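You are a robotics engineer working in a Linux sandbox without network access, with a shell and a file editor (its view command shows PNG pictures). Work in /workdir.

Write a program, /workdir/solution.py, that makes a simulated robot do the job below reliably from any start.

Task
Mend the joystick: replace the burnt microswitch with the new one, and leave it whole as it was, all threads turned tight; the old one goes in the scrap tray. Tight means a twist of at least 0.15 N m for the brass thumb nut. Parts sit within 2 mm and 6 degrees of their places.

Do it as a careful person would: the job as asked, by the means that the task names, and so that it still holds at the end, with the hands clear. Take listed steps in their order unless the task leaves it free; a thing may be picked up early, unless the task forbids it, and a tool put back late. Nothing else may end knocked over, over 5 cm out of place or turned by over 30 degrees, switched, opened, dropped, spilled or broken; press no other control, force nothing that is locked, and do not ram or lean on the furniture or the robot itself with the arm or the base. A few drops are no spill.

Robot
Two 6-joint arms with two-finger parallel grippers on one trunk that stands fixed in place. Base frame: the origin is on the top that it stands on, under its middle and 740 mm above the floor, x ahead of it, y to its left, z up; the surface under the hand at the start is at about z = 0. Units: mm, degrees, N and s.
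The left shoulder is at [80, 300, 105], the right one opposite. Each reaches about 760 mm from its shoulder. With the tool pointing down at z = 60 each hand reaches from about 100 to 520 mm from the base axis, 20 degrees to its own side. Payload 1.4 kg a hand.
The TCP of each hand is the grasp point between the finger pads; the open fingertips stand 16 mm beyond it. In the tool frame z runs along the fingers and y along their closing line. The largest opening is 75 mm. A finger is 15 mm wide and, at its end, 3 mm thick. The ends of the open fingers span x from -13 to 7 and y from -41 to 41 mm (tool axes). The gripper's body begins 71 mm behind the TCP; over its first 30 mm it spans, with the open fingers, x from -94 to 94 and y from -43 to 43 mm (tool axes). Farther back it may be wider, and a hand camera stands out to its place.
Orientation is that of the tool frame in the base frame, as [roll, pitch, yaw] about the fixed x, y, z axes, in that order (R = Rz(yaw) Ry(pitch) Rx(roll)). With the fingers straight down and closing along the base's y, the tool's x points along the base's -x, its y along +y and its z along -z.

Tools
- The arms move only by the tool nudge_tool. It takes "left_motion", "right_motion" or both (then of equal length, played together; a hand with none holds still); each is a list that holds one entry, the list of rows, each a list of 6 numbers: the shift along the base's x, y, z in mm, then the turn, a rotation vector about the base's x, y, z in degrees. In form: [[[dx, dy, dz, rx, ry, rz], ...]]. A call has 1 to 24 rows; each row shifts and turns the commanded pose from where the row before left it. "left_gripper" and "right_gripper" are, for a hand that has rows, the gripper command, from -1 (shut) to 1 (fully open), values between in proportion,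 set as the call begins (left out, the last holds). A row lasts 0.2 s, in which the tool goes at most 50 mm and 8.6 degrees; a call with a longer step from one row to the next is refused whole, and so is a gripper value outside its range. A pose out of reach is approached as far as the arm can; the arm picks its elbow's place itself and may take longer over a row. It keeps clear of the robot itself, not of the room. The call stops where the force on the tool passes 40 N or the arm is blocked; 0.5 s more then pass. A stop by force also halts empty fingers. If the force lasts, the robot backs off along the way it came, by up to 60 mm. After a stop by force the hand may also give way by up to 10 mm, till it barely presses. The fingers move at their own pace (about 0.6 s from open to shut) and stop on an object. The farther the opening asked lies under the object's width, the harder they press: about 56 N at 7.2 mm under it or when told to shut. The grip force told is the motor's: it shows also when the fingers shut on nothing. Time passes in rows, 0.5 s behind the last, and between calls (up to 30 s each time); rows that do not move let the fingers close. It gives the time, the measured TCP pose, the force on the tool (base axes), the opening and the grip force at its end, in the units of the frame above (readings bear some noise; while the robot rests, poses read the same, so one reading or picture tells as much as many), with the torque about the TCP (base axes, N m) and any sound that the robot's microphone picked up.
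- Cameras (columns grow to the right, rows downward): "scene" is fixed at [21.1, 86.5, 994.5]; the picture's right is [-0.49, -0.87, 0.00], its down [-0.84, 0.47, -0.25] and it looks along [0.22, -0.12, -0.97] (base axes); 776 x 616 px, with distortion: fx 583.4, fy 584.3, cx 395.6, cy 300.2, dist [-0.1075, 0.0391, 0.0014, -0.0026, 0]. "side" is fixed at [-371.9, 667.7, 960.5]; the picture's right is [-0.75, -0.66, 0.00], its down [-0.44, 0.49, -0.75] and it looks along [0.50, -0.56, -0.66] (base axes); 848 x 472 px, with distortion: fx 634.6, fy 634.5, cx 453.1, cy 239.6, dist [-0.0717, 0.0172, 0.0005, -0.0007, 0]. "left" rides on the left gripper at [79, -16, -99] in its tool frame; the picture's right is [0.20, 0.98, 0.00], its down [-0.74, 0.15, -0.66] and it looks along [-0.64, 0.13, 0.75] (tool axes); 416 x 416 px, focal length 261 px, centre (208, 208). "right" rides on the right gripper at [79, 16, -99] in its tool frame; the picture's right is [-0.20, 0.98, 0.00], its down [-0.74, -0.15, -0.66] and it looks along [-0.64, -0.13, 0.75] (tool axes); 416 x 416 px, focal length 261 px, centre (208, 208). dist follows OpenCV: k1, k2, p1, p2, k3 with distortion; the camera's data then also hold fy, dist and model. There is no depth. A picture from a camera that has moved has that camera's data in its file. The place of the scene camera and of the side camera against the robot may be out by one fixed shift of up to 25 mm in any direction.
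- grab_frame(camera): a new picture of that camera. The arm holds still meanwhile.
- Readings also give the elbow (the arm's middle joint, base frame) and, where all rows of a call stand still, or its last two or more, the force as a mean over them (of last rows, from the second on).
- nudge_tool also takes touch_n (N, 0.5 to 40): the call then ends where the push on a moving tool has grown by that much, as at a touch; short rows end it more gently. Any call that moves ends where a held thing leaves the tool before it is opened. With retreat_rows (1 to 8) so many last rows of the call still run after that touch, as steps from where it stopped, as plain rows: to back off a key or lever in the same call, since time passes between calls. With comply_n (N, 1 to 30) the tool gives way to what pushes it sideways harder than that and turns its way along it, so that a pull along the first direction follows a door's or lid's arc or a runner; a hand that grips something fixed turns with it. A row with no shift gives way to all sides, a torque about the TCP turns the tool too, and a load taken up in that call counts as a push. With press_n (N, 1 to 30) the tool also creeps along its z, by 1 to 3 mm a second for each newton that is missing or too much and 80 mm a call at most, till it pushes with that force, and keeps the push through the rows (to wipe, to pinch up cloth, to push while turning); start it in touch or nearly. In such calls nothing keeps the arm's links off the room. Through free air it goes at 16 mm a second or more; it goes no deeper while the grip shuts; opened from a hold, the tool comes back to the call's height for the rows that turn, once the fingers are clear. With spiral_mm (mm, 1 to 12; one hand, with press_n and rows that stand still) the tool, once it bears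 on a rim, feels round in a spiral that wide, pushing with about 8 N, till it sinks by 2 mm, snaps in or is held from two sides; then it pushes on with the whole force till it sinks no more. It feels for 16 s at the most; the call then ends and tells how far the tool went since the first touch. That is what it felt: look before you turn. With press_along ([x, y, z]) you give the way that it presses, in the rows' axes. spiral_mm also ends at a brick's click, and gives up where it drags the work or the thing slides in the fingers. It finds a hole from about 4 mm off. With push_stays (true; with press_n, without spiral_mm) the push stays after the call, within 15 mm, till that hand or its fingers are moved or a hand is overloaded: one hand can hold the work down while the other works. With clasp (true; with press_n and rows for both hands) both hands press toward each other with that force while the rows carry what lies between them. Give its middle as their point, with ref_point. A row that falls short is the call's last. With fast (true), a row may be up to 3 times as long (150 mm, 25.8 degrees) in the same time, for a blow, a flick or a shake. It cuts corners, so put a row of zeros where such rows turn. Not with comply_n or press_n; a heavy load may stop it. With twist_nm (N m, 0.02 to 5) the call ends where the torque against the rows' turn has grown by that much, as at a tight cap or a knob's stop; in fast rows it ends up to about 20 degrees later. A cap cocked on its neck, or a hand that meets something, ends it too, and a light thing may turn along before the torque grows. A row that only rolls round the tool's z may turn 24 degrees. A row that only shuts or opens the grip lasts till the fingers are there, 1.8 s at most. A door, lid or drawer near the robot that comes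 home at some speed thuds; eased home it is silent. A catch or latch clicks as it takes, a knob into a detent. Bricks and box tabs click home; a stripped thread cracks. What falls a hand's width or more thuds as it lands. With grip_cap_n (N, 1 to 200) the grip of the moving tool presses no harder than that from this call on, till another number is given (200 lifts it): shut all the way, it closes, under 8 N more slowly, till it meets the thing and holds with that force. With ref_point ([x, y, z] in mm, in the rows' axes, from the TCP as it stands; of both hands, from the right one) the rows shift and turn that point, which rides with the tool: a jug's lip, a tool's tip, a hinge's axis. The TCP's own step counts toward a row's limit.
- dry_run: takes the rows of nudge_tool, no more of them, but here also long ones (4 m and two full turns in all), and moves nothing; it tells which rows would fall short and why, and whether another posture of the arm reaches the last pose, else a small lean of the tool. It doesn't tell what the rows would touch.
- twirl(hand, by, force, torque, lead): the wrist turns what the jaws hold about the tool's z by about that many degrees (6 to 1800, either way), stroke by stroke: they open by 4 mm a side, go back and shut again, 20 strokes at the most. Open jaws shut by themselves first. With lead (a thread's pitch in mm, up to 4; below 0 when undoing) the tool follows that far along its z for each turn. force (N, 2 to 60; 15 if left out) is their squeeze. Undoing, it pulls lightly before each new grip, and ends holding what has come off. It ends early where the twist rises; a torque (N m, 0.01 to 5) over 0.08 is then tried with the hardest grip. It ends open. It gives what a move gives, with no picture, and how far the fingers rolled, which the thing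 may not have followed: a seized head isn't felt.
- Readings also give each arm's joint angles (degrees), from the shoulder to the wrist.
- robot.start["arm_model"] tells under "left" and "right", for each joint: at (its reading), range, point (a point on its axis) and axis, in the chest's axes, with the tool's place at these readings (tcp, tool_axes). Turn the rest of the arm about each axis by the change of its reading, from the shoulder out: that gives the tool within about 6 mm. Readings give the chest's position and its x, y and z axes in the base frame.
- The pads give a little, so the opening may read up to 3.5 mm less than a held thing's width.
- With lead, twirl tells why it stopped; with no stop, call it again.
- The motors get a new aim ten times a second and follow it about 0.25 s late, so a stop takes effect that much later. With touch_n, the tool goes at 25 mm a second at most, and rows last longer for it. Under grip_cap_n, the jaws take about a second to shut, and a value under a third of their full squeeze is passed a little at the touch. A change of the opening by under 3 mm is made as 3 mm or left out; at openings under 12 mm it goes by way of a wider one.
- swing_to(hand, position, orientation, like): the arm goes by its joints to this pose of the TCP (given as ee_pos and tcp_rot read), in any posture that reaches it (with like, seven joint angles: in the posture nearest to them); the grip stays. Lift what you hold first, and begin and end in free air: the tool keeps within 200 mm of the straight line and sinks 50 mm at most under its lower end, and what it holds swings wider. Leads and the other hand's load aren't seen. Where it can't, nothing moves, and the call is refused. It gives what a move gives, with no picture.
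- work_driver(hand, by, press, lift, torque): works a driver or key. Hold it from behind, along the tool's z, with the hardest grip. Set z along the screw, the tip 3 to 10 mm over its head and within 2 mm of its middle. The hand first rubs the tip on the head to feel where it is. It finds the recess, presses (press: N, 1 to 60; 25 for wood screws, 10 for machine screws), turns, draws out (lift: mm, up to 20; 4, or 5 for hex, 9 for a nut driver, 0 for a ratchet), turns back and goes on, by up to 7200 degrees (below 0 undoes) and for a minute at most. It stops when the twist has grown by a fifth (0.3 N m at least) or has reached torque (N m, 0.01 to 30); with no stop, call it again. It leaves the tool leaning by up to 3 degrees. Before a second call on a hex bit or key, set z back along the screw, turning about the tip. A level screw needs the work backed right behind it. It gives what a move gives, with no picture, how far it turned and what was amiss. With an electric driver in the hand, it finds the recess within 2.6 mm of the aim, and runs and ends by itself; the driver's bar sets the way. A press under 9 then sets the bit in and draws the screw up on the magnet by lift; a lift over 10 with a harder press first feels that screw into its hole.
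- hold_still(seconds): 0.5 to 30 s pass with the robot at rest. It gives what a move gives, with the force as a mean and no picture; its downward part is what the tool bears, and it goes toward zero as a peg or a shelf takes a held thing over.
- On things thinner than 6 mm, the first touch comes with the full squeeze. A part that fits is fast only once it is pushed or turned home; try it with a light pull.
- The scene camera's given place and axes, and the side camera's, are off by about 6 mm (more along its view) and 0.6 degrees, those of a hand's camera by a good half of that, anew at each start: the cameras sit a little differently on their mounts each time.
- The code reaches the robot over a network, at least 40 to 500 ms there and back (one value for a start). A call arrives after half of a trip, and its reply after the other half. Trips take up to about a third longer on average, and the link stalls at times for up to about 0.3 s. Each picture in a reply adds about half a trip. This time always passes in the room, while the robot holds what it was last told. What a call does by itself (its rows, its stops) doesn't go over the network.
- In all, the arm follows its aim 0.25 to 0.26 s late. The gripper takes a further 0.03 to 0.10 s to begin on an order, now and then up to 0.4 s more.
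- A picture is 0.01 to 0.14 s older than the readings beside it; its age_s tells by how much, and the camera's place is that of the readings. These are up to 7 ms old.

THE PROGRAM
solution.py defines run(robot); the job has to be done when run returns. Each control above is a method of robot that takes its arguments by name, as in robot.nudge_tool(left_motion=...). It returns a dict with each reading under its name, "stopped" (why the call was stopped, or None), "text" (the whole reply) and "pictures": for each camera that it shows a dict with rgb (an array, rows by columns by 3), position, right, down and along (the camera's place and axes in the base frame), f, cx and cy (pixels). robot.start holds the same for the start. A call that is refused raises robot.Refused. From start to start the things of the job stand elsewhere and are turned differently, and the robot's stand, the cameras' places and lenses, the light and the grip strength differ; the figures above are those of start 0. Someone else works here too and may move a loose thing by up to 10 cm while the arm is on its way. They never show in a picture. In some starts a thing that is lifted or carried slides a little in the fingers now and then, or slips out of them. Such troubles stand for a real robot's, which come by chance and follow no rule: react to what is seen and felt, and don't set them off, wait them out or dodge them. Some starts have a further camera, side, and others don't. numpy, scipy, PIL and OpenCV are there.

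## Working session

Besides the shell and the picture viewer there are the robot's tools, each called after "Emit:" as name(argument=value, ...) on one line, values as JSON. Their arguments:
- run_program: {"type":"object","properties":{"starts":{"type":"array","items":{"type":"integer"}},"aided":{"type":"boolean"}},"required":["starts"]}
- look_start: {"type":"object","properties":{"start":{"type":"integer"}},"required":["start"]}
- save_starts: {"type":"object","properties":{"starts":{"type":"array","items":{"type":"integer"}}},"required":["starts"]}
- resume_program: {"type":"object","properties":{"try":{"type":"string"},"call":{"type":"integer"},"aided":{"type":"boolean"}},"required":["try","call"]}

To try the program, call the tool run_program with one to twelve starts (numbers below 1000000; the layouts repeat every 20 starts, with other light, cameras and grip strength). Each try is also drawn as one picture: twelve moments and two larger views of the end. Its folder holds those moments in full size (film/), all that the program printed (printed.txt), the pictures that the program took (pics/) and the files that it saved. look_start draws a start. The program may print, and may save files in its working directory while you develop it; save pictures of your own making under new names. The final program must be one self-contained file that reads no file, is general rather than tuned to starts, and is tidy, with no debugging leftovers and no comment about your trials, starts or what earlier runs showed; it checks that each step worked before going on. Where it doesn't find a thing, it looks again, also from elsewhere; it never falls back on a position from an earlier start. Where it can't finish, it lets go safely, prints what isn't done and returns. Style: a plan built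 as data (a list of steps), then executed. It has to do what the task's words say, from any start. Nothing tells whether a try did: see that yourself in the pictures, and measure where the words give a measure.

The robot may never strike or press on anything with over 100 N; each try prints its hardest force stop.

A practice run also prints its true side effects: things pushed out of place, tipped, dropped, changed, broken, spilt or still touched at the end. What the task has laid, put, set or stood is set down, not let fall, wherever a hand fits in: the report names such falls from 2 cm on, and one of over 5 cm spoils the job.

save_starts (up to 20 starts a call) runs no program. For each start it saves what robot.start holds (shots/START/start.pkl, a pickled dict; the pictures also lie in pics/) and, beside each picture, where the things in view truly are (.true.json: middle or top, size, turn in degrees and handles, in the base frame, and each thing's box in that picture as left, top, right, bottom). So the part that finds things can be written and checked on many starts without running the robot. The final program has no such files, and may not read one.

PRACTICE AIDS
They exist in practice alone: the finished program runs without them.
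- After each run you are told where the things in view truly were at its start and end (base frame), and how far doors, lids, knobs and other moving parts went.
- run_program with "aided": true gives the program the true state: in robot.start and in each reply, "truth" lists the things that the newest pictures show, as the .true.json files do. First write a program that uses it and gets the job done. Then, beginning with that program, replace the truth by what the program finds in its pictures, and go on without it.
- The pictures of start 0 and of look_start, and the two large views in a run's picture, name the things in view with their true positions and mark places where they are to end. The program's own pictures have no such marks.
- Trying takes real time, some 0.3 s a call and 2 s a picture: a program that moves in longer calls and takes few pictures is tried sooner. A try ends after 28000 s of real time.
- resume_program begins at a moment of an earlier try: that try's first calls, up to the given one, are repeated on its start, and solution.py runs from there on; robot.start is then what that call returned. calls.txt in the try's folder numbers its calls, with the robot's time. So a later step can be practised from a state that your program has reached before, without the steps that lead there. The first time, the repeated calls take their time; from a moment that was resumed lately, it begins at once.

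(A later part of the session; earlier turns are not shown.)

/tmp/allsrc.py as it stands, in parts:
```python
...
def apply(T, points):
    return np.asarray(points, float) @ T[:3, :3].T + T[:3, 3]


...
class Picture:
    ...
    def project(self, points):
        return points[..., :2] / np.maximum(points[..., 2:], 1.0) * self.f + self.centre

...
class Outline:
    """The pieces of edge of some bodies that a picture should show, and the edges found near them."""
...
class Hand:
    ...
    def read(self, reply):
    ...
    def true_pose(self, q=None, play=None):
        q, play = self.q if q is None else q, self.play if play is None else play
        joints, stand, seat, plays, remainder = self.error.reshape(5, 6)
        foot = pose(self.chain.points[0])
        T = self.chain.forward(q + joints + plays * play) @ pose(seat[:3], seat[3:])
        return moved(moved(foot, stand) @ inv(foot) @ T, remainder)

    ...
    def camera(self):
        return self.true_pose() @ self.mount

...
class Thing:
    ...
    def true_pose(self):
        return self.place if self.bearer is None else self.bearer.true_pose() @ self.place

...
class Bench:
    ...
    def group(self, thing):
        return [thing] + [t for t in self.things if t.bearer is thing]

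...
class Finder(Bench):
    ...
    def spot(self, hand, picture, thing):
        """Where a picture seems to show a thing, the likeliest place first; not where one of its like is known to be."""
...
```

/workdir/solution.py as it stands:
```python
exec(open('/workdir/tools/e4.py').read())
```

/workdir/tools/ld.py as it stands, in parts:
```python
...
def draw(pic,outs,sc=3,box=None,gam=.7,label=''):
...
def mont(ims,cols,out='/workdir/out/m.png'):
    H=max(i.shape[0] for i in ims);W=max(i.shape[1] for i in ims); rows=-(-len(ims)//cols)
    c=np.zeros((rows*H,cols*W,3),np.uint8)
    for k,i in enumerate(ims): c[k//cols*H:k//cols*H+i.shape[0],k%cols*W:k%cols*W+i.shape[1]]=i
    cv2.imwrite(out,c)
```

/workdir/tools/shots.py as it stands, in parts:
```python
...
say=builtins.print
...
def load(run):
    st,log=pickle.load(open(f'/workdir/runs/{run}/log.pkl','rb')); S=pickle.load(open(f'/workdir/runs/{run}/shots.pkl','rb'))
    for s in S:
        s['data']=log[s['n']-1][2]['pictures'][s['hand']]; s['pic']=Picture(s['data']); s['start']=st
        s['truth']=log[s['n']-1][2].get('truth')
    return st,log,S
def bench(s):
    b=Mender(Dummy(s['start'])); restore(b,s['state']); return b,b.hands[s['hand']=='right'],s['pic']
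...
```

```bash
cd /workdir && cat dev/i_carry.py
```

```text
# ---------------------------------------------------------------- picking up and setting down

SQUEEZE = 3.5      # by which the jaws are told to shut further than the part lets them


PLAIN, AWKWARD, ROUGH = MANNERS = range(3)


@dataclass
class Grip:
    T: np.ndarray      # the tool's pose in the part's frame
    slack: np.ndarray  # how the part moves, in its own frame, as the jaws bring it straight
    widths: tuple      # what the part may measure between the pads, the most first
    opening: float
    cost: float = 0.0


def straightened(part, start, line):
    """A part's pose once a line through its middle has been brought level, and the like of it over the origin."""
    middle = flat(0, 0, part.kind.size[2] / 2)
    line = start[:3, :3] @ line
    T = moved(start @ middle, np.r_[0, 0, 0, np.degrees(np.cross(line, unit(line * (1, 1, 0))))])
    return T @ inv(middle), moved(T, part.height() / 2 * UP - T[:3, 3]) @ inv(middle)


def grips(part, start, manner):
    """Ways to hold a part that lies at a pose.

    Awkward ones are for tight spots and for turning it over; rough ones take it level and higher up, however it slants.
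    """
    kind = part.kind
    sides = {-90: 0, 90: 60 * (kind.symmetry == 360)} if kind.symmetry else dict.fromkeys(range(0, 360, 30), 0)
    sides.update({0: 500, 180: 500} if kind.across else {})
    leans = (kind.leans, (10, 25, -10, -25, 40, -32), (0, 20, -20))[manner]
    shifts = (0, 40, -40) if manner and kind.large else (0,)
    rooms = (kind.room, 6) if manner else (kind.room,)
    lowest = 0.8 if kind.large else max(2.4, part.height() / 2 - 4)
    tip_gap = lowest if part.rest else min(kind.tip_gap, 3.5) if manner else kind.tip_gap
    for side, cost in sides.items():
        line, ground, slack = flat(0, 0, 0, side)[:3, 1], kind.lying(part.rest), np.eye(4)
        if abs(ground[2, :3] @ line) > 0.1:
            continue
        if manner == ROUGH:
            straight, ground = straightened(part, start, line)
            slack = inv(start) @ straight
        closing = ground[:3, :3] @ line
        widths = kind.across if kind.across and side % 180 == 0 else kind.size[:1]
        for (rank, lean), shift, room, lift in product(enumerate(leans), shifts, rooms, (0, 2.5, 5) if manner == ROUGH else (0,)):
            T = tool_at((0, 0, 0), np.degrees(np.arctan2(closing[1], closing[0])) - 90, lean)
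            tip = ground[:3, 1] * shift + (tip_gap + lift + 5.7 * abs(np.sin(np.radians(lean)))) * UP
            T = moved(T, tip - apply(T, (0, 0, TIP)))
            yield Grip(inv(ground) @ T, slack, widths, widths[0] + room,
                       cost + 40 * rank + abs(shift) + 20 * (kind.room - room) + 30 * lift)


def strain(hand, tools):
    """What speaks against poses of the tool: a long or very short reach, a wrist rolled far round, a sideways slant."""
    x, y = (tools[..., :2, 3] - hand.chain.points[0, :2]).T
    reach, roll, z = np.hypot(x, y), np.abs(wrap(heading(tools) - np.degrees(np.arctan2(y, x)))), tools[..., 2, 3]
    lowest = z + (tools[..., 2, :3] @ HAND_BODY.T).min(axis=-1)
    return (np.where(z > 80, 1.4, 0.6) * np.maximum(reach - 290, 0) + np.maximum(190 - reach, 0) + 0.1 * roll
            + np.maximum(roll - 95, 0) + 1000 * np.abs(tools[..., 2, 1]) + np.where((lowest < BOARD_TOP + 8) | (reach > 510), np.inf, 0))


class Carrier(Finder):
    """Takes parts from place to place."""

    def __init__(self, robot):
        super().__init__(robot)
        self.shunned = []   # poses of the tools at which something went wrong

    def headroom(self, part, T):
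        """How far a part has to go straight up from this pose to be free."""
        x, y, z = (inv(self.joystick.true_pose()) @ T)[:3, 3]
        if max(abs(x), abs(y)) < 60 and z > HOUSING_TOP - 5:
            slant = max(part.kind.size) / 2 * np.sin(np.radians(tilt_of(T)))
            return 5 + slant + (PEG_HEIGHT if part.kind.symmetry == 360 else max(STUD_TOP - z, 0))
        return 20.0

    def effort(self, hand, part, T, grip, room):
        """What speaks against a hand coming down with a grip on a part at this pose, that far from other things."""
        tool, give = T @ grip.T, part.kind.give if T[2, 3] > HOUSING_TOP else 0.3
        cost = strain(hand, tool)
        low = hand.joints_for(tool, give=give, margin=3) if cost < np.inf else None
        high = None if low is None else hand.joints_for(raised(tool, self.headroom(part, T)), low, give=give + 1)
        if high is None or self.board.shape.distance(apply(inv(self.board.place) @ tool, hand_hull(grip.opening))) < 0.5:
            return np.inf
        low, high = (self.clearance(hand, q, grip.opening, [part, self.board], load=False) for q in (low, high))
        if min(low, high) < room:
            return np.inf
        shunned = sum(norm(gap(U, tool)[:3]) < 50 and norm(gap(U, tool)[3:]) < 7 for U in self.shunned)
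        return cost + 8 * max(14 - high, 0) + 50 * shunned

    def way(self, part, goals, hands=None, room=0.8, start=None, manner=PLAIN):
        """The best hand, grip and goal for taking a part to one of some goals (cost, pose); else None."""
        if start is None and isinstance(part.bearer, Hand):
            grip = Grip(inv(part.place), np.eye(4), (), part.bearer.width + part.kind.room)
            holds = [(0, part.bearer, grip)] * (part.bearer in (hands or self.hands))
        else:
            start = part.true_pose() if start is None else start
            holds = [(grip.cost + self.effort(hand, part, start @ grip.slack, grip, 0.8), hand, grip)
                     for hand in hands or self.hands for grip in grips(part, start, manner)]
        holds, best = [hold for hold in holds if hold[0] < np.inf], (np.inf, None)
        if not (holds and goals):
            return None
        prices, poses = map(np.array, zip(*goals))
        strains = np.array([strain(hand, poses @ grip.T) for _, hand, grip in holds])
        costs = np.array([hold[0] for hold in holds])[:, None] + prices + strains
        sample = np.unique(np.geomspace(1, max(np.isfinite(costs).sum(), 1), 400).round().astype(int)) - 1
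        for i, j in zip(*np.unravel_index(np.argsort(costs, axis=None)[sample], costs.shape)):
            if costs[i, j] < best[0]:
                _, hand, grip = holds[i]
                cost = costs[i, j] - strains[i, j] + self.effort(hand, part, poses[j], grip, room)
                best = min(best, (cost, (hand, grip, poses[j])), key=lambda offer: offer[0])
        return best[1]

    def free_places(self, part, near, poses=None):
        """Where on the board a part would lie well apart from all else: (cost, pose), the nearest first and densest.

        The poses, over such a place, are for one that is not to lie as it does now.
        """
        sx, sy, _ = np.array(self.board.kind.size) / 2
        cells = apply(self.board.place, [(x, y, BOARD_TOP) for x in np.arange(-sx, sx, 12) for y in np.arange(-sy, sy, 15)])
        others = [t for t in self.things if t.placed() and t.bearer is None and t not in (part, self.board, self.beyond)]
        spread = np.linspace(-0.5, 0.5, 7)
        footprint = np.array([(x, y, 0.5) for x in spread for y in spread]) * part.kind.size
        places, used = [], []
        for p in cells[np.argsort(norm(cells[:, :2] - near[:2], axis=1))]:
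            if used and norm(used - p, axis=1).min() < 0.4 * len(used):
                continue
            free = [T for T in (flat(*p, yaw_of(self.board.place) + yaw) for yaw in range(0, 180, 45))
                    if self.on_board(apply(T, footprint)).min() > 10 and all(
                        t.shape.distance(apply(inv(t.true_pose()) @ T, footprint)) > (29 if t.kind.leans and not t.kind.large else 14)
                        for t in others)]
            used += [p] * bool(free)
            places += [(norm(p[:2] - near[:2]), T @ flat(0, 0, 0, turn) @ U)
                       for T, turn, U in product(free, (0, 180), poses or [part.kind.lying(part.rest)])]
        return places

    def open_spot(self, part):
        """A point on the board near a part, that both hands reach well."""
        return np.array([self.board.place[0, 3] - 60, np.clip(part.true_pose()[1, 3], -60, 60)])

    def fetch(self, part, goals, hands=None, room=0.8, plain=False):
        """Get a part into a hand that can take it to one of the goals, if need be by way of the board."""
        def best(ends, hands, room, manners, start=None):
            return next(filter(None, (self.way(part, ends, hands, room, start, manner) for manner in manners)), None)

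        manners = (PLAIN,) if plain else (PLAIN, AWKWARD)
        for _ in range(3):
            self.locate(part)
            ends = goals()
            way = best(ends, hands, room, manners)
            if way:
                self.pick(part, *way[:2])
                return way[2]
            halts = self.free_places(part, self.open_spot(part))[:100:5]
            relay = best(halts, None, 8, MANNERS) and best(
                [halt for halt in halts if best(ends, hands, room, manners, halt[1])], None, 8, MANNERS)
            if not relay:
                part.lost = part.bearer is None
                break
            self.pick(part, *relay[:2])
            self.set_down(part, relay[2])
        raise Trouble(f"no hand can take the {part.name} to its place")

    def locate(self, part):
        self.find(part.base())

    def pick(self, part, hand, grip):
        if part.bearer is hand:
            return
        base = part.base()
        self.travel(hand, raised(part.true_pose() @ grip.slack @ grip.T, part.height() + 12), grip.opening)
        self.watch(hand, base)
        self.reach_round(hand, base, lambda: part.true_pose() @ grip.slack @ grip.T, part.height())
        self.clasp(hand, part, grip)
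        hand.line(raised(hand.true_pose(), self.headroom(part, part.true_pose())), 3.5, free=False)
        if not self.watch_held(hand, hand.look()):
            print(f"The {part.name} does not show clearly in the hand.")

    def reach_round(self, hand, thing, goal, height):
        """Bring the open fingers down round something of that height, to a goal that goes by a thing's place."""
        hand.come_down(raised(goal(), height + 1))
        for look in (True, True, False, False, False):
            hand.come_down(goal())
            if look:
                self.sight(hand, thing, hand.look())
            miss = gap(goal(), hand.true_pose())
            if norm(miss[:2]) < 1.2 and abs(miss[2]) < 0.8:
                return

    def clasp(self, hand, part, grip):
        """Shut the jaws on a part; they bring it into their middle."""
        for width in grip.widths:
            hand.jaws(width - SQUEEZE)
            if hand.squeeze >= 4:
                break
        if hand.squeeze < 4 or hand.width > grip.widths[0] + 2:
            hand.jaws(grip.opening)
            hand.line(raised(hand.true_pose(), part.height() + 10), 6, free=False)
            part.base().lost = True
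            raise Trouble(f"the fingers missed the {part.name}")
        self.belief.loosen(part.base().span, part.base().telling(2 * CREEP))
        part.hand_to(hand, part.true_pose() @ grip.slack)
        part.mistaken.clear()
        part.place[1, 3] -= apply(part.place, part.shape.heart)[1]

    def sink(self, hand, T, short):
        """Go gently down toward a pose. Tells whether the hand got to within that much of it."""
        hand.line(T, 2.5, free=False, steady=True)
        return hand.true_pose()[2, 3] - T[2, 3] < short

    def release(self, hand, bearer, T, doubt=np.zeros(6)):
        """Let go of the held part, which now lies at this pose, and draw the hand up."""
        part, tool = hand.held, hand.true_pose()
        hand.line(raised(tool, 0.3), free=False)
        part.hand_to(bearer, T, doubt)
        hand.jaws(hand.width + part.kind.room + 1)
        hand.line(raised(tool, part.height() + 12), 5, free=False)

    def lower(self, hand, T):
        """Bring the held part down on to a level top, to about this pose. Gives the pose that it gets to."""
        part = hand.held
        self.watch_held(hand, hand.look())
        hand.line(raised(T @ inv(part.place), 4), 6)
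        for depth in range(2, 14, 3):
            if not self.sink(hand, raised(T @ inv(part.place), -depth), 1.5):
                break
        return moved(T, gap(part.true_pose(), T) * (1, 1, 0, 0, 0, 1))

    def set_down(self, part, T):
        hand = part.bearer
        self.travel(hand, raised(T @ inv(part.place), 18))
        self.release(hand, None, self.lower(hand, T), (1.5, 1.5, 0.1, 0.1, 0.1, 1.5))
        self.watch(hand, part)

    # --- parts that have fallen over

    def set_right(self, part):
        """Turn a part back on to its underside, a face at a time."""
        step, tipped = (180, 66) if part.kind.large else (90, 10)
        for _ in range(5):
            self.locate(part)
            if not part.rest:
                return
            senses = (1, -1) if part.rest == 180 else (np.sign(part.rest),)
            self.turn_over(part, [(sense * (abs(part.rest) - step), sense * tipped) for sense in senses])
        raise Trouble(f"the {part.name} does not stay upright")

    def turn_over(self, part, ends):
        """Take a part with the tool leaning one way, and put it down with the tool leaning the other way.

        The ends are the rests that it may go to, each with the angle by which the part is still tipped as it touches down.
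        """
        poses = [part.kind.lying(*end) for end in ends]
        goal = self.fetch(part, lambda: self.free_places(part, self.open_spot(part), poses), room=8)
        hand, k = part.bearer, np.argmax([U[2, :3] @ goal[2, :3] for U in poses])
        self.travel(hand, raised(goal @ inv(part.place), 18))
        ground = self.lower(hand, goal) @ inv(poses[k])
        if part.kind.large:
            self.fold_down(hand, ground, *ends[k])
        part.rest = ends[k][0]
        self.release(hand, None, ground @ part.kind.lying(part.rest))
        part.lost = True

    def fold_down(self, hand, ground, rest, tipped):
        """Lay a plate down that stands on its far end, and let its near end swivel between the fingertips."""
        part, start = hand.held, hand.true_pose()
        tip = apply(inv(part.place), (0, 0, TIP - 2))
        upright = np.cross(start[:3, 2], -UP)
        poses = []
        for share in eased(20):
            T = pose(turn=unit(upright) * share * (180 - tilt_of(start) - 30)) @ start
            point = apply(ground @ part.kind.lying(rest, tipped * (1 - 0.88 * share)), tip) - 3 * UP
            poses.append(moved(T, point - apply(T, (0, 0, TIP - 2))))
        hand.follow(hand.joints_along(poses), free=False)
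```

```bash
cd /workdir && cat dev/j_mend.py dev/k_plan.py; cat tools/fnd.py
```

```text
# ---------------------------------------------------------------- the work on the joystick

NUT_GRIP = TIP + NUT.tip_gap             # of the TCP over a nut's underside
THREAD = STUD_TOP - 0.5 - NUT_SEAT       # how far a nut goes from free to tight
TIGHT = 0.15                             # N m
FEELING = ((0, 0), (0, 0), (0, 1.3), (0, -1.3), (1.3, 0), (-1.3, 0))   # shifts, in the tool's axes, of one try after another


class Mender(Carrier):
    def __init__(self, robot):
        super().__init__(robot)
        self.add("new switch", SWITCH)
        for name, kind, z in (("link board", LINK, LINK_SEAT), ("gate plate", GATE, GATE_SEAT), ("dust guard", GUARD, GUARD_SEAT)):
            self.add(name, kind, flat(0, 0, z), self.joystick)
        for name, side in (("left nut", 1), ("right nut", -1)):
            self.add(name, NUT, flat(0, side * STUD_Y, NUT_SEAT), self.joystick)

    def named(self, name):
        return next(thing for thing in self.things if thing.name == name)

    def seat_of(self, part):
        return self.joystick.true_pose() @ part.seat

    # --- looking over the work

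    def survey(self):
        """Look round with both hands, and then closely at the joystick, the tray and the new switch."""
        for hand in self.hands:
            hand.find_mount(hand.look())
            self.go(hand, self.station(hand, STATIONS[0]), None, 35)
        pictures = [hand.look() for hand in self.hands]
        for hand, picture in zip(self.hands, pictures):
            hand.find_mount(picture)
        self.map_board(pictures)
        wanted = (self.joystick, self.tray, self.named("new switch"))
        sightings = [max((s for hand, picture in zip(self.hands, pictures) for s in self.spot(hand, picture, thing)),
                         key=lambda s: s.agrees, default=None) for thing in wanted]
        for thing, sighting in zip(wanted, sightings):
            thing.place = sighting and sighting.T
        for thing, sighting in zip(wanted, sightings):
            if not (sighting and self.close_look(thing, sighting)):
                self.find(thing)

    def review(self):
        """See from both sides that the nuts are down on the guard."""
        for nut in map(self.named, ("left nut", "right nut")):
            self.locate(nut)
            hand, top = self.nut_hand(nut)[0], nut.heart()[:3, 3]
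            if nut.bearer is self.joystick and self.over(hand, top, hand.bearing(top), 50):
                self.gauge(hand, nut)
            if nut.bearer is not self.joystick or nut.place[2, 3] > NUT_SEAT + 1.5:
                self.tighten(nut)
                raise Trouble(f"the {nut.name} was not down on the guard")

    def recover(self):
        """After a trouble, open fingers that carry nothing, and draw a hand up from whatever it is close to."""
        for hand in self.hands:
            self.shunned.append(hand.true_pose())
            if hand.held is None and hand.squeeze >= 2.5:
                hand.jaws(hand.width + 14)
            if self.clearance(hand, hand.q, hand.width) < 5:
                hand.line(raised(hand.true_pose(), 15), 5, free=False)

    def let_go(self):
        for hand in self.hands:
            if hand.held:
                self.park(hand.held)

    def withdraw(self):
        for hand in self.hands:
            self.rest(hand)

    # --- plates and switches

    def park(self, part):
        """Take a part out and lay it on the board."""
        self.find(self.joystick)
        self.locate(part)
        if part.bearer or part.footing(part.place)[2, 3] > BOARD_TOP + 1.5 or tilt_of(part.footing(part.place)) > 3:
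            self.set_down(part, self.fetch(part, lambda: self.free_places(part, self.joystick.place[:2, 3]), room=8))

    def identify(self, new):
        """Tell the burnt switch from the sound ones by its colour; its seat is the new switch's."""
        self.find(self.joystick)
        hand = min(self.hands, key=lambda hand: hand.distance(self.joystick.place[:3, 3]))
        votes = np.zeros(len(SWITCH_SEATS))
        for turn in (0, 50, -50):
            middle = self.joystick.heart()[:3, 3]
            if not self.over(hand, middle, hand.bearing(middle) + turn, 55):
                continue
            picture = self.watch(hand, self.joystick)
            for k, seat in enumerate(SWITCH_SEATS):
                T, others = inv(hand.camera()) @ self.joystick.place @ seat, sum(self.scenery(hand), [])
                burnt, sound = (paint_share(paint(picture, [(kind.shape, T)], others)) for kind in (BURNT_SWITCH, SWITCH))
                votes[k] += burnt - sound
            if votes.max() > 0.15 and np.sort(votes)[-2] < 0:
                for k, seat in enumerate(SWITCH_SEATS):
                    name, kind = ("burnt switch", BURNT_SWITCH) if k == votes.argmax() else ("sound switch", SWITCH)
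                    self.add(name, kind, seat, self.joystick)
                new.seat = SWITCH_SEATS[votes.argmax()]
                return
        raise Trouble("no switch looks burnt")

    def scrap(self, part):
        """Take a part out and lay it in the scrap tray."""
        self.find(self.joystick)
        self.find(self.tray)
        self.locate(part)
        if part.bearer is None and np.all(np.abs(apply(inv(self.tray.place), part.heart()[:3, 3])) < (40, 30, 19)):
            return
        goal = self.fetch(part, lambda: [(0, self.tray.place @ flat(0, 0, TRAY_FLOOR, yaw) @ part.kind.lying(part.rest))
                                         for yaw in range(0, 360, 15)])
        hand, goal = part.bearer, inv(self.tray.place) @ goal
        self.travel(hand, raised(self.tray.place @ goal @ inv(part.place), 40))
        self.watch(hand, self.tray)
        hand.line(raised(self.tray.place @ goal @ inv(part.place), 26), 8)
        self.release(hand, None, self.lower(hand, self.tray.place @ goal), (1.5, 1.5, 0.3, 0.1, 0.1, 2))
        hand.line(raised(hand.true_pose(), 14), 8)
        self.watch(hand, part)

    def aim(self, hand, part):
        picture = self.watch(hand, self.joystick)
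        self.watch_held(hand, picture)

    def mount(self, part):
        """Lower a part over its studs or pegs, on to its seat."""
        self.find(self.joystick)
        turns = (0, 180)[:1 + (part.kind.symmetry == 180)]
        self.set_right(part)
        if part.bearer is self.joystick:
            return
        goal = self.fetch(part, lambda: [(turn, self.seat_of(part) @ flat(0, 0, 0, turn)) for turn in turns], plain=True)
        part.seat = inv(self.joystick.place) @ goal
        hand, entry = part.bearer, self.headroom(part, goal) - 5

        def tool(height, shift=(0, 0), turn=0):
            T = raised(self.seat_of(part), height) @ flat(0, 0, 0, turn) @ inv(part.place)
            return moved(T, flat(0, 0, 0, heading(T))[:3, :2] @ shift)

        self.travel(hand, tool(entry + 12))
        self.aim(hand, part)
        for shift in FEELING:
            self.line_up(hand, part, lambda: tool(entry + 3, shift))
            if self.sink(hand, tool(entry - 5.5, shift), 3.5) and self.work_down(hand, tool, entry):
                self.release(hand, self.joystick, self.seat_of(part))
                if self.seated(hand, part):
                    return
                part.lose()
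                raise Trouble(f"the {part.name} does not sit in its place")
            self.belief.loosen(self.joystick.span, 3 * CREEP)
            hand.line(tool(entry + 9), 4, free=False)
            self.aim(hand, part)
        raise Trouble(f"the {part.name} does not go down on to its seat")

    def work_down(self, hand, tool, entry):
        """Take the held part down its studs or pegs. Where it binds, ease it up and bring it down again with a shake."""
        def height():
            return hand.true_pose()[2, 3] - tool(0)[2, 3]

        for k in range(9):
            went = self.sink(hand, tool(max(height() - 11, -3)), 4)
            if height() < 1.3:
                return True
            if height() > entry - 1.5:
                return False
            if not went:
                top, angles = min(height() + 2.5, entry - 2), 2.4 * k + 1.25 * np.arange(18)
                poses = [tool(top - 0.45 * row, 1.3 * np.array([np.cos(a), np.sin(a)]), 0.7 * np.sin(0.6 * a))
                         for row, a in enumerate(angles)]
                hand.follow(hand.joints_along([tool(top), *poses]), free=False)
        return False

    def line_up(self, hand, part, goal):
        """Come down to a goal again and again, till the held part's holes are in line."""
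        for _ in range(5):
            hand.come_down(goal())
            self.aim(hand, part)
            miss = gap(goal(), hand.true_pose())
            if norm(miss[:2]) + 0.006 * max(part.kind.size) * abs(miss[5]) < 0.75:
                return

    def seated(self, hand, part):
        self.belief.loosen(self.joystick.span, 3 * CREEP)
        found = self.match(hand, self.watch(hand, self.joystick), [part], (1.5, 1.5, 1.5, 2, 2, 3))
        return found.good and norm(found.step[:3]) < 1.9 and norm(found.step[3:]) < 4.5

    def locate(self, part):
        """Make sure of a part's place. One that was lost may be on its seat; a nut upright over its stud, on the thread."""
        lost = part.lost
        super().locate(part)
        if not lost or part.seat is None:
            return
        place, seat = part.place, self.seat_of(part)
        shift, turn = gap(place, seat)[:3], wrap(yaw_of(place) - yaw_of(seat), part.kind.symmetry or 1)
        if tilt_of(place) > 12 or abs(turn) > 12:
            return
        if part.kind is NUT and norm(shift[:2]) < 15 and shift[2] > -10:
            part.hand_to(self.joystick, raised(seat, THREAD - 1))
        elif norm(shift) < 6:
            part.hand_to(self.joystick, seat)
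            if not self.seated(min(self.hands, key=lambda hand: norm(gap(hand.true_pose(), seat)[:3])), part):
                part.hand_to(None, place, (2, 2, 2, 3, 3, 3))

    # --- thumb nuts

    def nut_hand(self, nut):
        """The hand that stands most upright over a nut's stud, and the two headings between which it can roll there."""
        point = raised(self.seat_of(nut), THREAD + NUT_GRIP)[:3, 3]
        for give in (0.3, 1.5, 3, 4.5, 6, NUT.give - 1, 13):
            for hand in sorted(self.hands, key=lambda hand: hand.distance(point)):
                yaws = [yaw for yaw in hand.bearing(point) + np.arange(-124, 125, 4)
                        if hand.joints_for(tool_at(point, yaw), give=give, margin=3.5) is not None]
                if len(yaws) > 45 and np.diff(yaws).max() < 5:
                    return hand, yaws[0] + give, yaws[-1] - give
        raise Trouble(f"no hand reaches the {nut.name}")

    def on_nut(self, nut, yaw, height=0.0):
        """The tool's pose round a nut on its stud."""
        return tool_at(raised(self.joystick.true_pose() @ nut.place, NUT_GRIP + height)[:3, 3], yaw)

    def gauge(self, hand, nut):
        """See that a nut is on its stud, and how high."""
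        found = self.match(hand, self.watch(hand, self.joystick), [nut], (0.8, 0.8, 3, 0.7, 0.7, 0))
        if not found.good:
            nut.lose()
            raise Trouble(f"the {nut.name} is not on its stud")
        if abs(found.step[2]) > 1.5:
            nut.place[2, 3] = np.clip(nut.place[2, 3] + found.step[2], NUT_SEAT, NUT_SEAT + THREAD)

    def straddle(self, hand, nut, yaw):
        """Bring the open fingers down on both sides of a nut."""
        self.travel(hand, self.on_nut(nut, yaw, 18), NUT.size[0] + NUT.room)
        self.gauge(hand, nut)
        self.reach_round(hand, self.joystick, lambda: self.on_nut(nut, yaw), NUT.size[2] - 2)

    def leave(self, hand):
        """Open the fingers round a nut and draw them up."""
        hand.jaws(NUT.size[0] + NUT.room)
        hand.line(raised(hand.true_pose(), 18), 6, free=False)

    def stroke(self, hand, nut, start, end, squeeze=None, press=0.0):
        """Roll round a nut's axis. With a squeeze the nut comes along its thread. Tells whether the hand got round."""
        rise = (end - start) / 360 * PITCH if squeeze else 0.0
        poses = [self.on_nut(nut, start + (end - start) * s, rise * s - press) for s in eased(int(abs(end - start) / 20) + 1)]
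        opening = NUT.size[0] + (-squeeze if squeeze else NUT.room)
        if not hand.follow(hand.joints_along(poses), free=not squeeze, wait=1, opening=opening, fast=True):
            if rise < 0 and nut.place[2, 3] < NUT_SEAT + 2:
                return False
            raise Trouble(f"the hand was stopped in turning the {nut.name}")
        if norm(gap(hand.true_pose(), poses[-1])[:2]) > (10 if squeeze else 6.5):
            raise Trouble(f"the hand has strayed from the {nut.name}")
        if squeeze:
            self.check_hold(hand, nut)
            nut.place[2, 3] = np.clip(nut.place[2, 3] + rise, NUT_SEAT, NUT_SEAT + THREAD)
        return True

    def check_hold(self, hand, nut):
        if hand.squeeze < 4 or abs(hand.width - NUT.size[0]) > 3.6:
            raise Trouble(f"the fingers have no hold on the {nut.name}")

    def comes_off(self, hand, nut, yaw):
        """Pull lightly on the gripped nut, a little further each time, till it shows whether the thread holds."""
        level = self.on_nut(nut, yaw)[2, 3]
        for height, least in ((4, 1.0), (7.5, 3.0), (11, 6.0)):
            hand.line(self.on_nut(nut, yaw, height), 2.5, free=False)
            self.check_hold(hand, nut)
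            if hand.true_pose()[2, 3] - level < least and (height > 4 or hand.force[2] < -2.8):
                hand.line(self.on_nut(nut, yaw), free=False)
                return False
        return True

    def unscrew(self, nut):
        """Turn a nut off its stud and lay it on the board."""
        self.find(self.joystick)
        self.locate(nut)
        if nut.bearer is self.joystick:
            hand, low, high = self.nut_hand(nut)
            self.straddle(hand, nut, low)
            for count in range(20):
                self.stroke(hand, nut, low, high, 7 if count == 0 else 3)
                if nut.place[2, 3] > NUT_SEAT + THREAD - 1.2 and self.comes_off(hand, nut, high):
                    break
                self.stroke(hand, nut, high, low)
                if count % 3 == 0:
                    self.watch(hand, self.joystick)
            else:
                raise Trouble(f"the {nut.name} does not come off")
            nut.hand_to(hand, flat(*raised(hand.true_pose(), -NUT_GRIP)[:3, 3], heading(hand.true_pose()) - 90))
        self.park(nut)

    def start_nut(self, nut, hand, low, high):
        """Set a nut on its stud and turn it till the thread holds it against a pull."""
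        self.set_right(nut)
        self.fetch(nut, lambda: [(0, self.seat_of(nut) @ flat(0, 0, THREAD, yaw)) for yaw in range(0, 360, 30)], [hand], plain=True)

        def tool(height):
            T = tool_at((0, 0, 0), high)
            return moved(T, raised(self.seat_of(nut), THREAD + height)[:3, 3] - apply(T, nut.place[:3, 3]))

        for _ in range(4):
            self.travel(hand, tool(10))
            self.aim(hand, nut)
            for _ in range(2):
                hand.come_down(tool(4))
            hand.line(tool(-4), 2, free=False, steady=True)
            grip = nut.place
            nut.hand_to(self.joystick, raised(self.seat_of(nut), THREAD))
            self.stroke(hand, nut, high, low, 3, press=3)
            if not self.comes_off(hand, nut, low):
                return
            nut.hand_to(hand, hand.true_pose() @ grip)
        raise Trouble(f"the thread does not take the {nut.name}")

    def screw_on(self, nut):
        """Run a nut down its stud."""
        self.find(self.joystick)
        self.locate(nut)
        hand, low, high = self.nut_hand(nut)
        if nut.bearer is self.joystick:
            self.straddle(hand, nut, low)
        else:
            self.start_nut(nut, hand, low, high)
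        for count in range(int((nut.place[2, 3] - NUT_SEAT) / PITCH * 360 / (high - low)) + 1):
            self.stroke(hand, nut, low, high)
            if count % 3 == 0:
                self.watch(hand, self.joystick)
            if not self.stroke(hand, nut, high, low, 3, press=3 * (nut.place[2, 3] > NUT_SEAT + THREAD - 1.3)):
                break
        self.leave(hand)

    def tighten(self, nut):
        """Turn a nut with the hardest grip till, for a good way, it has borne more than the twist that is asked."""
        self.find(self.joystick)
        if nut.bearer is not self.joystick or nut.place[2, 3] > NUT_SEAT + 2:
            self.screw_on(nut)
        hand, low, high = self.nut_hand(nut)
        start = min((low + high) / 2 + 60, high)
        for _ in range(8):
            self.straddle(hand, nut, start)
            hand.jaws(0)
            twists = []
            for yaw in np.arange(start - 12, low, -12):
                hand.follow(hand.joints_along([self.on_nut(nut, yaw + back) for back in (8, 3, 0)]), free=False)
                self.check_hold(hand, nut)
                twists.append(hand.twist)
                if sum(twist > 1.35 * TIGHT for twist in twists) >= 5 and max(twists[-2:]) > 1.7 * TIGHT:
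                    return self.leave(hand)
            self.leave(hand)
        raise Trouble(f"the {nut.name} does not get tight")
# ---------------------------------------------------------------- the plan

PLAN = [
    ("survey", None, "look over the bench"),
    ("unscrew", "left nut", "take off the left thumb nut"),
    ("unscrew", "right nut", "take off the right thumb nut"),
    ("park", "dust guard", "lift off the dust guard"),
    ("park", "gate plate", "lift off the gate plate"),
    ("park", "link board", "lift off the link board"),
    ("identify", "new switch", "tell which switch is burnt"),
    ("scrap", "burnt switch", "lay the burnt switch in the scrap tray"),
    ("mount", "new switch", "put in the new switch"),
    ("mount", "link board", "put back the link board"),
    ("mount", "gate plate", "put back the gate plate"),
    ("mount", "dust guard", "put back the dust guard"),
    ("screw_on", "right nut", "screw on the right thumb nut"),
    ("screw_on", "left nut", "screw on the left thumb nut"),
    ("tighten", "left nut", "tighten the left thumb nut"),
    ("tighten", "right nut", "tighten the right thumb nut"),
    ("review", None, "look over the result"),
    ("withdraw", None, "take the hands clear"),
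]
TRIES = 5


def attempt(mender, skill, name, troubles):
    """Do a step, again if need be. Tells whether it is done."""
    for _ in range(TRIES):
        try:
            getattr(mender, skill)(*([mender.named(name)] if name else []))
            return True
        except troubles as trouble:
            print(f"Trouble: {trouble}.")
        try:
            mender.recover()
        except troubles as trouble:
            print(f"Trouble: {trouble}.")
    return False


def run(robot):
    mender, troubles = Mender(robot), (Trouble, robot.Refused)
    for k, (skill, name, _) in enumerate(PLAN):
        if not attempt(mender, skill, name, troubles):
            for skill in ("let_go", "withdraw"):
                attempt(mender, skill, None, troubles)
            print("Not done:", "; ".join(words for _, _, words in PLAN[k:]))
            return
    print("The joystick is mended.")
# offline: spot() on recorded search pictures against the truth. usage: fnd.py RUN_startS [name-part] [call numbers]
import sys; _a=sys.argv[:]; __name__='x'
exec(open('/workdir/tools/shots.py').read())
KEY={'new switch':'microswitch','burnt switch':'burnt','left nut':'brass','right nut':'brass','dust guard':'dust','gate plate':'gate','link board':'link','scrap tray':'scrap','joystick':'joystick'}
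st,log,S=load(_a[1]); nums=[int(a) for a in _a[3:]]
for s in S:
    if not any(k in s['tag'] for k in('find','close_look','survey')) or (nums and s['n'] not in nums): continue
    b,h,pic=bench(s)
    if b.board.place is None or b.beyond.place is None: continue
    for t in b.things:
        if not t.lost or t.name not in KEY or (len(_a)>2 and _a[2] not in t.name): continue
        t0=time.time(); r=b.spot(h,pic,t)
        tr=[(np.round(x['centre']).astype(int).tolist(),round(x.get('yaw',0)),x.get('tilt')) for x in s['truth'] or [] if KEY[t.name] in x['name'] and 'centre' in x and (t.name!='new switch' or (x['centre'][2]<80 and 'burnt' not in x['name']))]
        say(s['n'],s['tag'][-10:],t.name,'%.1fs'%(time.time()-t0),tr,'|',*['%.2f%s r%d%s y%d n%d'%(x.agrees,x.T[:3,3].round().astype(int).tolist(),x.rest,'A%d'%tilt_of(x.T) if x.aslant else '',yaw_of(x.T),x.found.amount) for x in r[:3]])
```

```bash
cd /workdir && cat tools/shots.py; cat tools/xp.py | head -80; cat /tmp/ed1.py | head -20
```

```text
import sys,os; _d='/tmp/mock/p%d'%os.getpid(); os.makedirs(_d,exist_ok=True); _cwd=os.getcwd(); os.chdir(_d); sys.path.insert(0,'/workdir/tools')
exec(open('/workdir/tools/xp.py').read()); _quiet=print
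say=builtins.print
class Dummy:
    def __init__(s,st): s.start=st; s.log=[]
def load(run):
    st,log=pickle.load(open(f'/workdir/runs/{run}/log.pkl','rb')); S=pickle.load(open(f'/workdir/runs/{run}/shots.pkl','rb'))
    for s in S:
        s['data']=log[s['n']-1][2]['pictures'][s['hand']]; s['pic']=Picture(s['data']); s['start']=st
        s['truth']=log[s['n']-1][2].get('truth')
    return st,log,S
def bench(s):
    b=Mender(Dummy(s['start'])); restore(b,s['state']); return b,b.hands[s['hand']=='right'],s['pic']
def overlay(s,names,sc=3,size=None,fitted=True):
    b,h,pic=bench(s); outs=[]; c=None
    for n in names:
        t=b.named(n); g=b.group(t)
        f=b.match(h,pic,g,(1.5,1.5,1.5,1,1,1.5) if fitted else np.full(6,1e-3)); outs.append(f.outline)
        if c is None: c=pic.project(apply(inv(h.camera()),t.heart()[:3,3]))
    return draw(pic,outs,sc,size and (c[0]-size[0]/2,c[1]-size[1]/2,*size),label=f"{s['tag'][-22:]} {s['n']}")
if __name__=='__main__':
    st,log,S=load(sys.argv[1]); sc=float(sys.argv[3]); box=eval(sys.argv[4])
    sel=[s for s in S if any(a==str(s['n']) or (not a.isdigit() and a in s['tag']) for a in sys.argv[5:])]
    mont([draw(s['pic'],[],sc,box,label=f"{s['tag'][-22:]} {s['n']}") for s in sel],int(sys.argv[2]))
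# experiment harness: exec'd by solution.py during development
import glob,sys,pickle,json,time,os,builtins,traceback,copy
exec(open('/workdir/tools/ld.py').read())
_out=open('dev.txt','w')
def print(*a,**k): builtins.print(*a,**k,file=_out,flush=True)
class Log:
    def __init__(s,robot): s.r=robot; s.first=s.start=robot.start; s.Refused=robot.Refused; s.log=[]; s.verbose=False
    def __getattr__(s,n):
        if n.startswith('__'): raise AttributeError(n)
        def f(**k):
            r=getattr(s.r,n)(**k); s.log.append((n,k,r))
            ex=[l for l in r['text'].split('\n') if not any(l.startswith(p) for p in ['left_','right_','time','chest','taken','left joints','right joints'])]
            if n!='grab_frame' and (r['stopped'] or n!='nudge_tool' or s.verbose or ex): print('   #%d'%len(s.log),n,{a:b for a,b in k.items() if 'motion' not in a},r['stopped'],ex,r.get('time_s'))
            return r
        return f
    def save(s): pickle.dump((s.start,s.log),open('log.pkl','wb')); pickle.dump(SHOTS,open('shots.pkl','wb'))
def last_truth(L,*names):
    for n,k,r in L.log[::-1]:
        if 'truth' in r: return [(t['name'][:6],t['centre'],t['yaw'],t['tilt']) for t in r['truth'] if 'tilt' in t and any(a in t['name'] for a in names)]
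SHOTS=[]; CUR={}
def state(b):
    return copy.deepcopy(dict(hands=[{k:v for k,v in h.__dict__.items() if k not in('chain','robot','held','belief','reply')} for h in b.hands],doubt=b.belief.doubt,
        things=[(t.name,[k for k,v in globals().items() if v is t.kind and k.isupper()],t.place,t.bearer and t.bearer.name,t.lost,t.seat,{k:v for k,v in t.__dict__.items() if k not in('belief','name','kind','shape','place','bearer','lost','seat','span')}) for t in b.things]))
def restore(b,st):
    for h,d in zip(b.hands,st['hands']): h.__dict__.update(copy.deepcopy(d)); h.held=None
    for k,(name,kind,place,bearer,lost,seat,extra) in enumerate(copy.deepcopy(st['things'])):
        if name.startswith('room') and not isinstance(kind,list) and place is not None: place=place@flat(-248,0)
        kind=globals()[kind[0]] if isinstance(kind,list) else [BOARD,BEYOND][kind[2]>20]
        if k>=len(b.things): b.add(name,kind)
        t=b.things[k]; t.kind,t.shape,t.place,t.lost,t.seat=kind,kind.shape,place,lost,seat; t.__dict__.update(extra)
        t.bearer=next((x for x in b.hands+b.things if x.name==bearer),None)
        if isinstance(t.bearer,Hand): t.bearer.held=t
    b.belief.doubt=st['doubt'].copy()
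def keep(b,tag):
    L=b.hands[0].robot; n=len(L.log)+CUR.get('offset',0)
    pickle.dump(dict(state=state(b),start=L.first,call=n),open(f'state_{n}.pkl','wb')); print('KEPT',tag,'call',n)
def resume(L,cls,path):
    st=pickle.load(open(path,'rb')); L.first=L.start=st['start']; CUR['offset']=st['call']; b=CUR['b']=cls(L); restore(b,st['state'])
    for h in b.hands: h.reply=L.r.start
    return b
def wrapm(cls,name,before=None,after=None):
    if not hasattr(cls,name): return
    f=getattr(cls,name)
    def g(self,*a,**k):
        if before: before(self,*a,**k)
        r=f(self,*a,**k)
        if after: after(r,self,*a,**k)
        return r
    setattr(cls,name,g)
def num(h): return '#%d'%len(h.robot.log)
def where():
    return '/'.join(f.name for f in traceback.extract_stack() if f.filename=='/tmp/allsrc.py' and f.name not in('look','match','<genexpr>','watch','run','work','attempt'))
def _look(r,h):
    if 'b' in CUR: SHOTS.append(dict(tag=where(),n=len(h.robot.log),hand=h.name,state=state(CUR['b'])))
wrapm(Hand,'look',after=_look)
def _match(r,b,h,pic,group,doubt):
    if 'rate' not in where(): print('    fit',num(h),where().split('/')[-1],group[0].name,'%.2f %d'%(r.share,r.amount),r.step if r.good else 'BAD')
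wrapm(Bench,'match',after=_match)
wrapm(Finder,'spot',after=lambda r,b,h,p,t: print('    spot',num(h),where().split('/')[-1],h.name,t.name,[('%.2f'%s.agrees,*s.T[:3,3].round().astype(int).tolist(),round(yaw_of(s.T)),'%.2f'%s.found.share,int(s.rest),'A%d'%tilt_of(s.T) if s.aslant else '') for s in r[:3]]))
def report(h,T,tag): print('   ',tag,num(h),'miss',gap(h.true_pose(),T),'F',h.force,'w',h.width,h.squeeze,'t',h.reply.get('time_s'))
wrapm(Hand,'line',after=lambda r,h,T,*a,**k: report(h,T,where().split('/')[-1] if 'settle' not in where() else 'trim'))
wrapm(Hand,'jaws',after=lambda r,h,o,**k: print('    jaws',num(h),o,h.width,h.squeeze,h.force))
wrapm(Bench,'go',after=lambda r,b,h,T,*a: print('    go',num(h),h.name,T[:3,3].round(),round(heading(T)),'miss',gap(h.true_pose(),T),'t',h.reply.get('time_s')))
wrapm(Mender,'stroke',after=lambda r,b,h,nut,s,e,*a,**k: print('    stroke',num(h),round(s),round(e),a,k,'miss',gap(h.true_pose(),b.on_nut(nut,e)),'F',h.force,'M',h.reply[h.name+'_ft_torque'][2],'w',h.width,h.squeeze,'h %.2f'%(nut.place[2,3]-NUT_SEAT),'t',h.reply.get('time_s')))
for _n in ("turn_over",'pick','set_down','park','mount','scrap','unscrew','start_nut','screw_on','tighten','identify','close_look'):
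    def _b(b,p,*a,_n=_n,**k): print('==',_n,p.name,num(b.hands[0]),*[x.name if isinstance(x,Hand) else (x[:3,3].round(1),round(yaw_of(x))) for x in a if isinstance(x,(Hand,np.ndarray))])
    wrapm(Mender,_n,before=_b)
def place_from_truth(b,n):
    tr=list({(t['name'],t['centre'][2]<50):t for f in glob.glob(f'/workdir/shots/{n%20}/pics/*.true.json') for t in json.load(open(f))['things'] if 'centre' in t}.values())
    c=[t['centre'] for t in tr if t['name']=='dust guard'][0]
    b.joystick.hand_to(None,flat(c[0],c[1],10),(1,1,.1,.1,.1,.5)); b.board.hand_to(None,flat(c[0]+72,c[1])); b.beyond.hand_to(None,b.board.place)
    for t in tr:
        if t['name']=='scrap tray': b.tray.hand_to(None,flat(*t['centre'][:2],10,t['yaw']),(2,2,.1,.1,.1,1))
        if t['name']=='microswitch' and t['centre'][2]<50: b.named('new switch').hand_to(None,flat(*t['centre'][:2],t['centre'][2]-5,t['yaw']),(3,3,.1,.1,.1,2))
    if b.tray.lost: b.tray.hand_to(None,flat(c[0]-8,c[1]-215,10),(2,2,.1,.1,.1,1))
def start_number(): return int(os.getcwd().split('start')[-1])

wrapm(Mender,'__init__',after=lambda r,b,*a: CUR.__setitem__('b',b))
wrapm(Hand,'come_down',after=lambda r,h,T: report(h,T,'come_down'))
wrapm(Mender,'check_hold',before=lambda b,h,n: 'tighten' in where() and 'stroke' not in where() and print('    twist',num(h),h.twist,h.squeeze,h.width))
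import re
def sub(path,old,new,count=1):
    s=open(path).read(); assert s.count(old)>=1,(path,old[:60]); assert count!=1 or s.count(old)==1,(path,old[:60],s.count(old)); open(path,'w').write(s.replace(old,new))
def between_(path,a,b,new):
    s=open(path).read(); i=s.index(a); j=s.index(b,i) if b else len(s); open(path,'w').write(s[:i]+new+s[j:])
```

```bash
cd /workdir && export OMP_NUM_THREADS=1; timeout 300 python tools/fnd.py 021_start304 nut 96 101 103 110 2>&1 | cut -c1-330
```

```text
96 close_look left nut 1.8s [([283, -24, 22], 45, 90), ([248, 45, 128], -90, 0)] | 0.62[227, 43, 102] r90A93 y-90 n14 0.66[289, -26, 22] r90 y-134 n10
101 find left nut 1.4s [([283, -24, 22], 45, 90), ([248, 45, 128], -90, 0)] | 0.51[227, 56, 101] r90A91 y-95 n8 0.39[220, 127, 98] r90A86 y-179 n6 0.21[213, 106, 100] r90A87 y87 n9
103 close_look left nut 1.1s [([283, -24, 22], 45, 90), ([248, 45, 128], -90, 0)] | 0.51[223, 55, 104] r-90A94 y89 n8 0.30[223, 93, 101] r90A93 y-89 n6
110 close_look left nut 0.6s [([283, -24, 22], 45, 90), ([248, 45, 128], -90, 0)] | 0.56[224, 56, 102] r-90A94 y89 n8
```

```bash
cd /workdir && export OMP_NUM_THREADS=1; cat > /tmp/v1.py <<'E'
__name__='x'
exec(open('/workdir/tools/shots.py').read())
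ims=[]
for run,nums in (('021_start304',(96,103)),('021_start203',(117,119))):
  st,log,S=load(run)
  for s in S:
    if s['n'] not in nums: continue
    b,h,pic=bench(s)
    t=[t for t in b.things if t.lost and 'nut' in t.name][0]
    r=b.spot(h,pic,t)
    say(s['n'],[(round(x.agrees,2),x.T[:3,3].round()) for x in r[:3]], 'joy',b.joystick.place[:3,3].round(1),b.joystick.lost)
    x=r[0]
    jo=Outline(pic,[(u.shape,inv(h.camera())@u.true_pose()) for u in b.group(b.joystick)],[],3)
    c=pic.project(apply(inv(h.camera()),x.T[:3,3]))
    ims.append(draw(pic,[],3,(c[0]-70,c[1]-70,140,140),label=str(s['n'])))
    ims.append(draw(pic,[x.found.outline,jo],3,(c[0]-70,c[1]-70,140,140),label=str(s['n'])))
mont(ims,4)
E
timeout 300 python /tmp/v1.py
```

```text
96 [(np.float64(0.62), array([227.,  43., 102.])), (np.float64(0.66), array([289., -26.,  22.]))] joy [250.4  86.7  10. ] False
103 [(np.float64(0.51), array([223.,  55., 104.])), (np.float64(0.3), array([223.,  93., 101.]))] joy [250.4  86.7  10. ] False
117 [(np.float64(0.55), array([212.,  44.,  99.])), (np.float64(0.25), array([209.,  35., 118.]))] joy [198.4 -12.2  10. ] False
119 [(np.float64(0.41), array([207.,  48.,  97.])), (np.float64(0.38), array([177.,  40., 100.]))] joy [198.4 -12.2  10. ] False
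```

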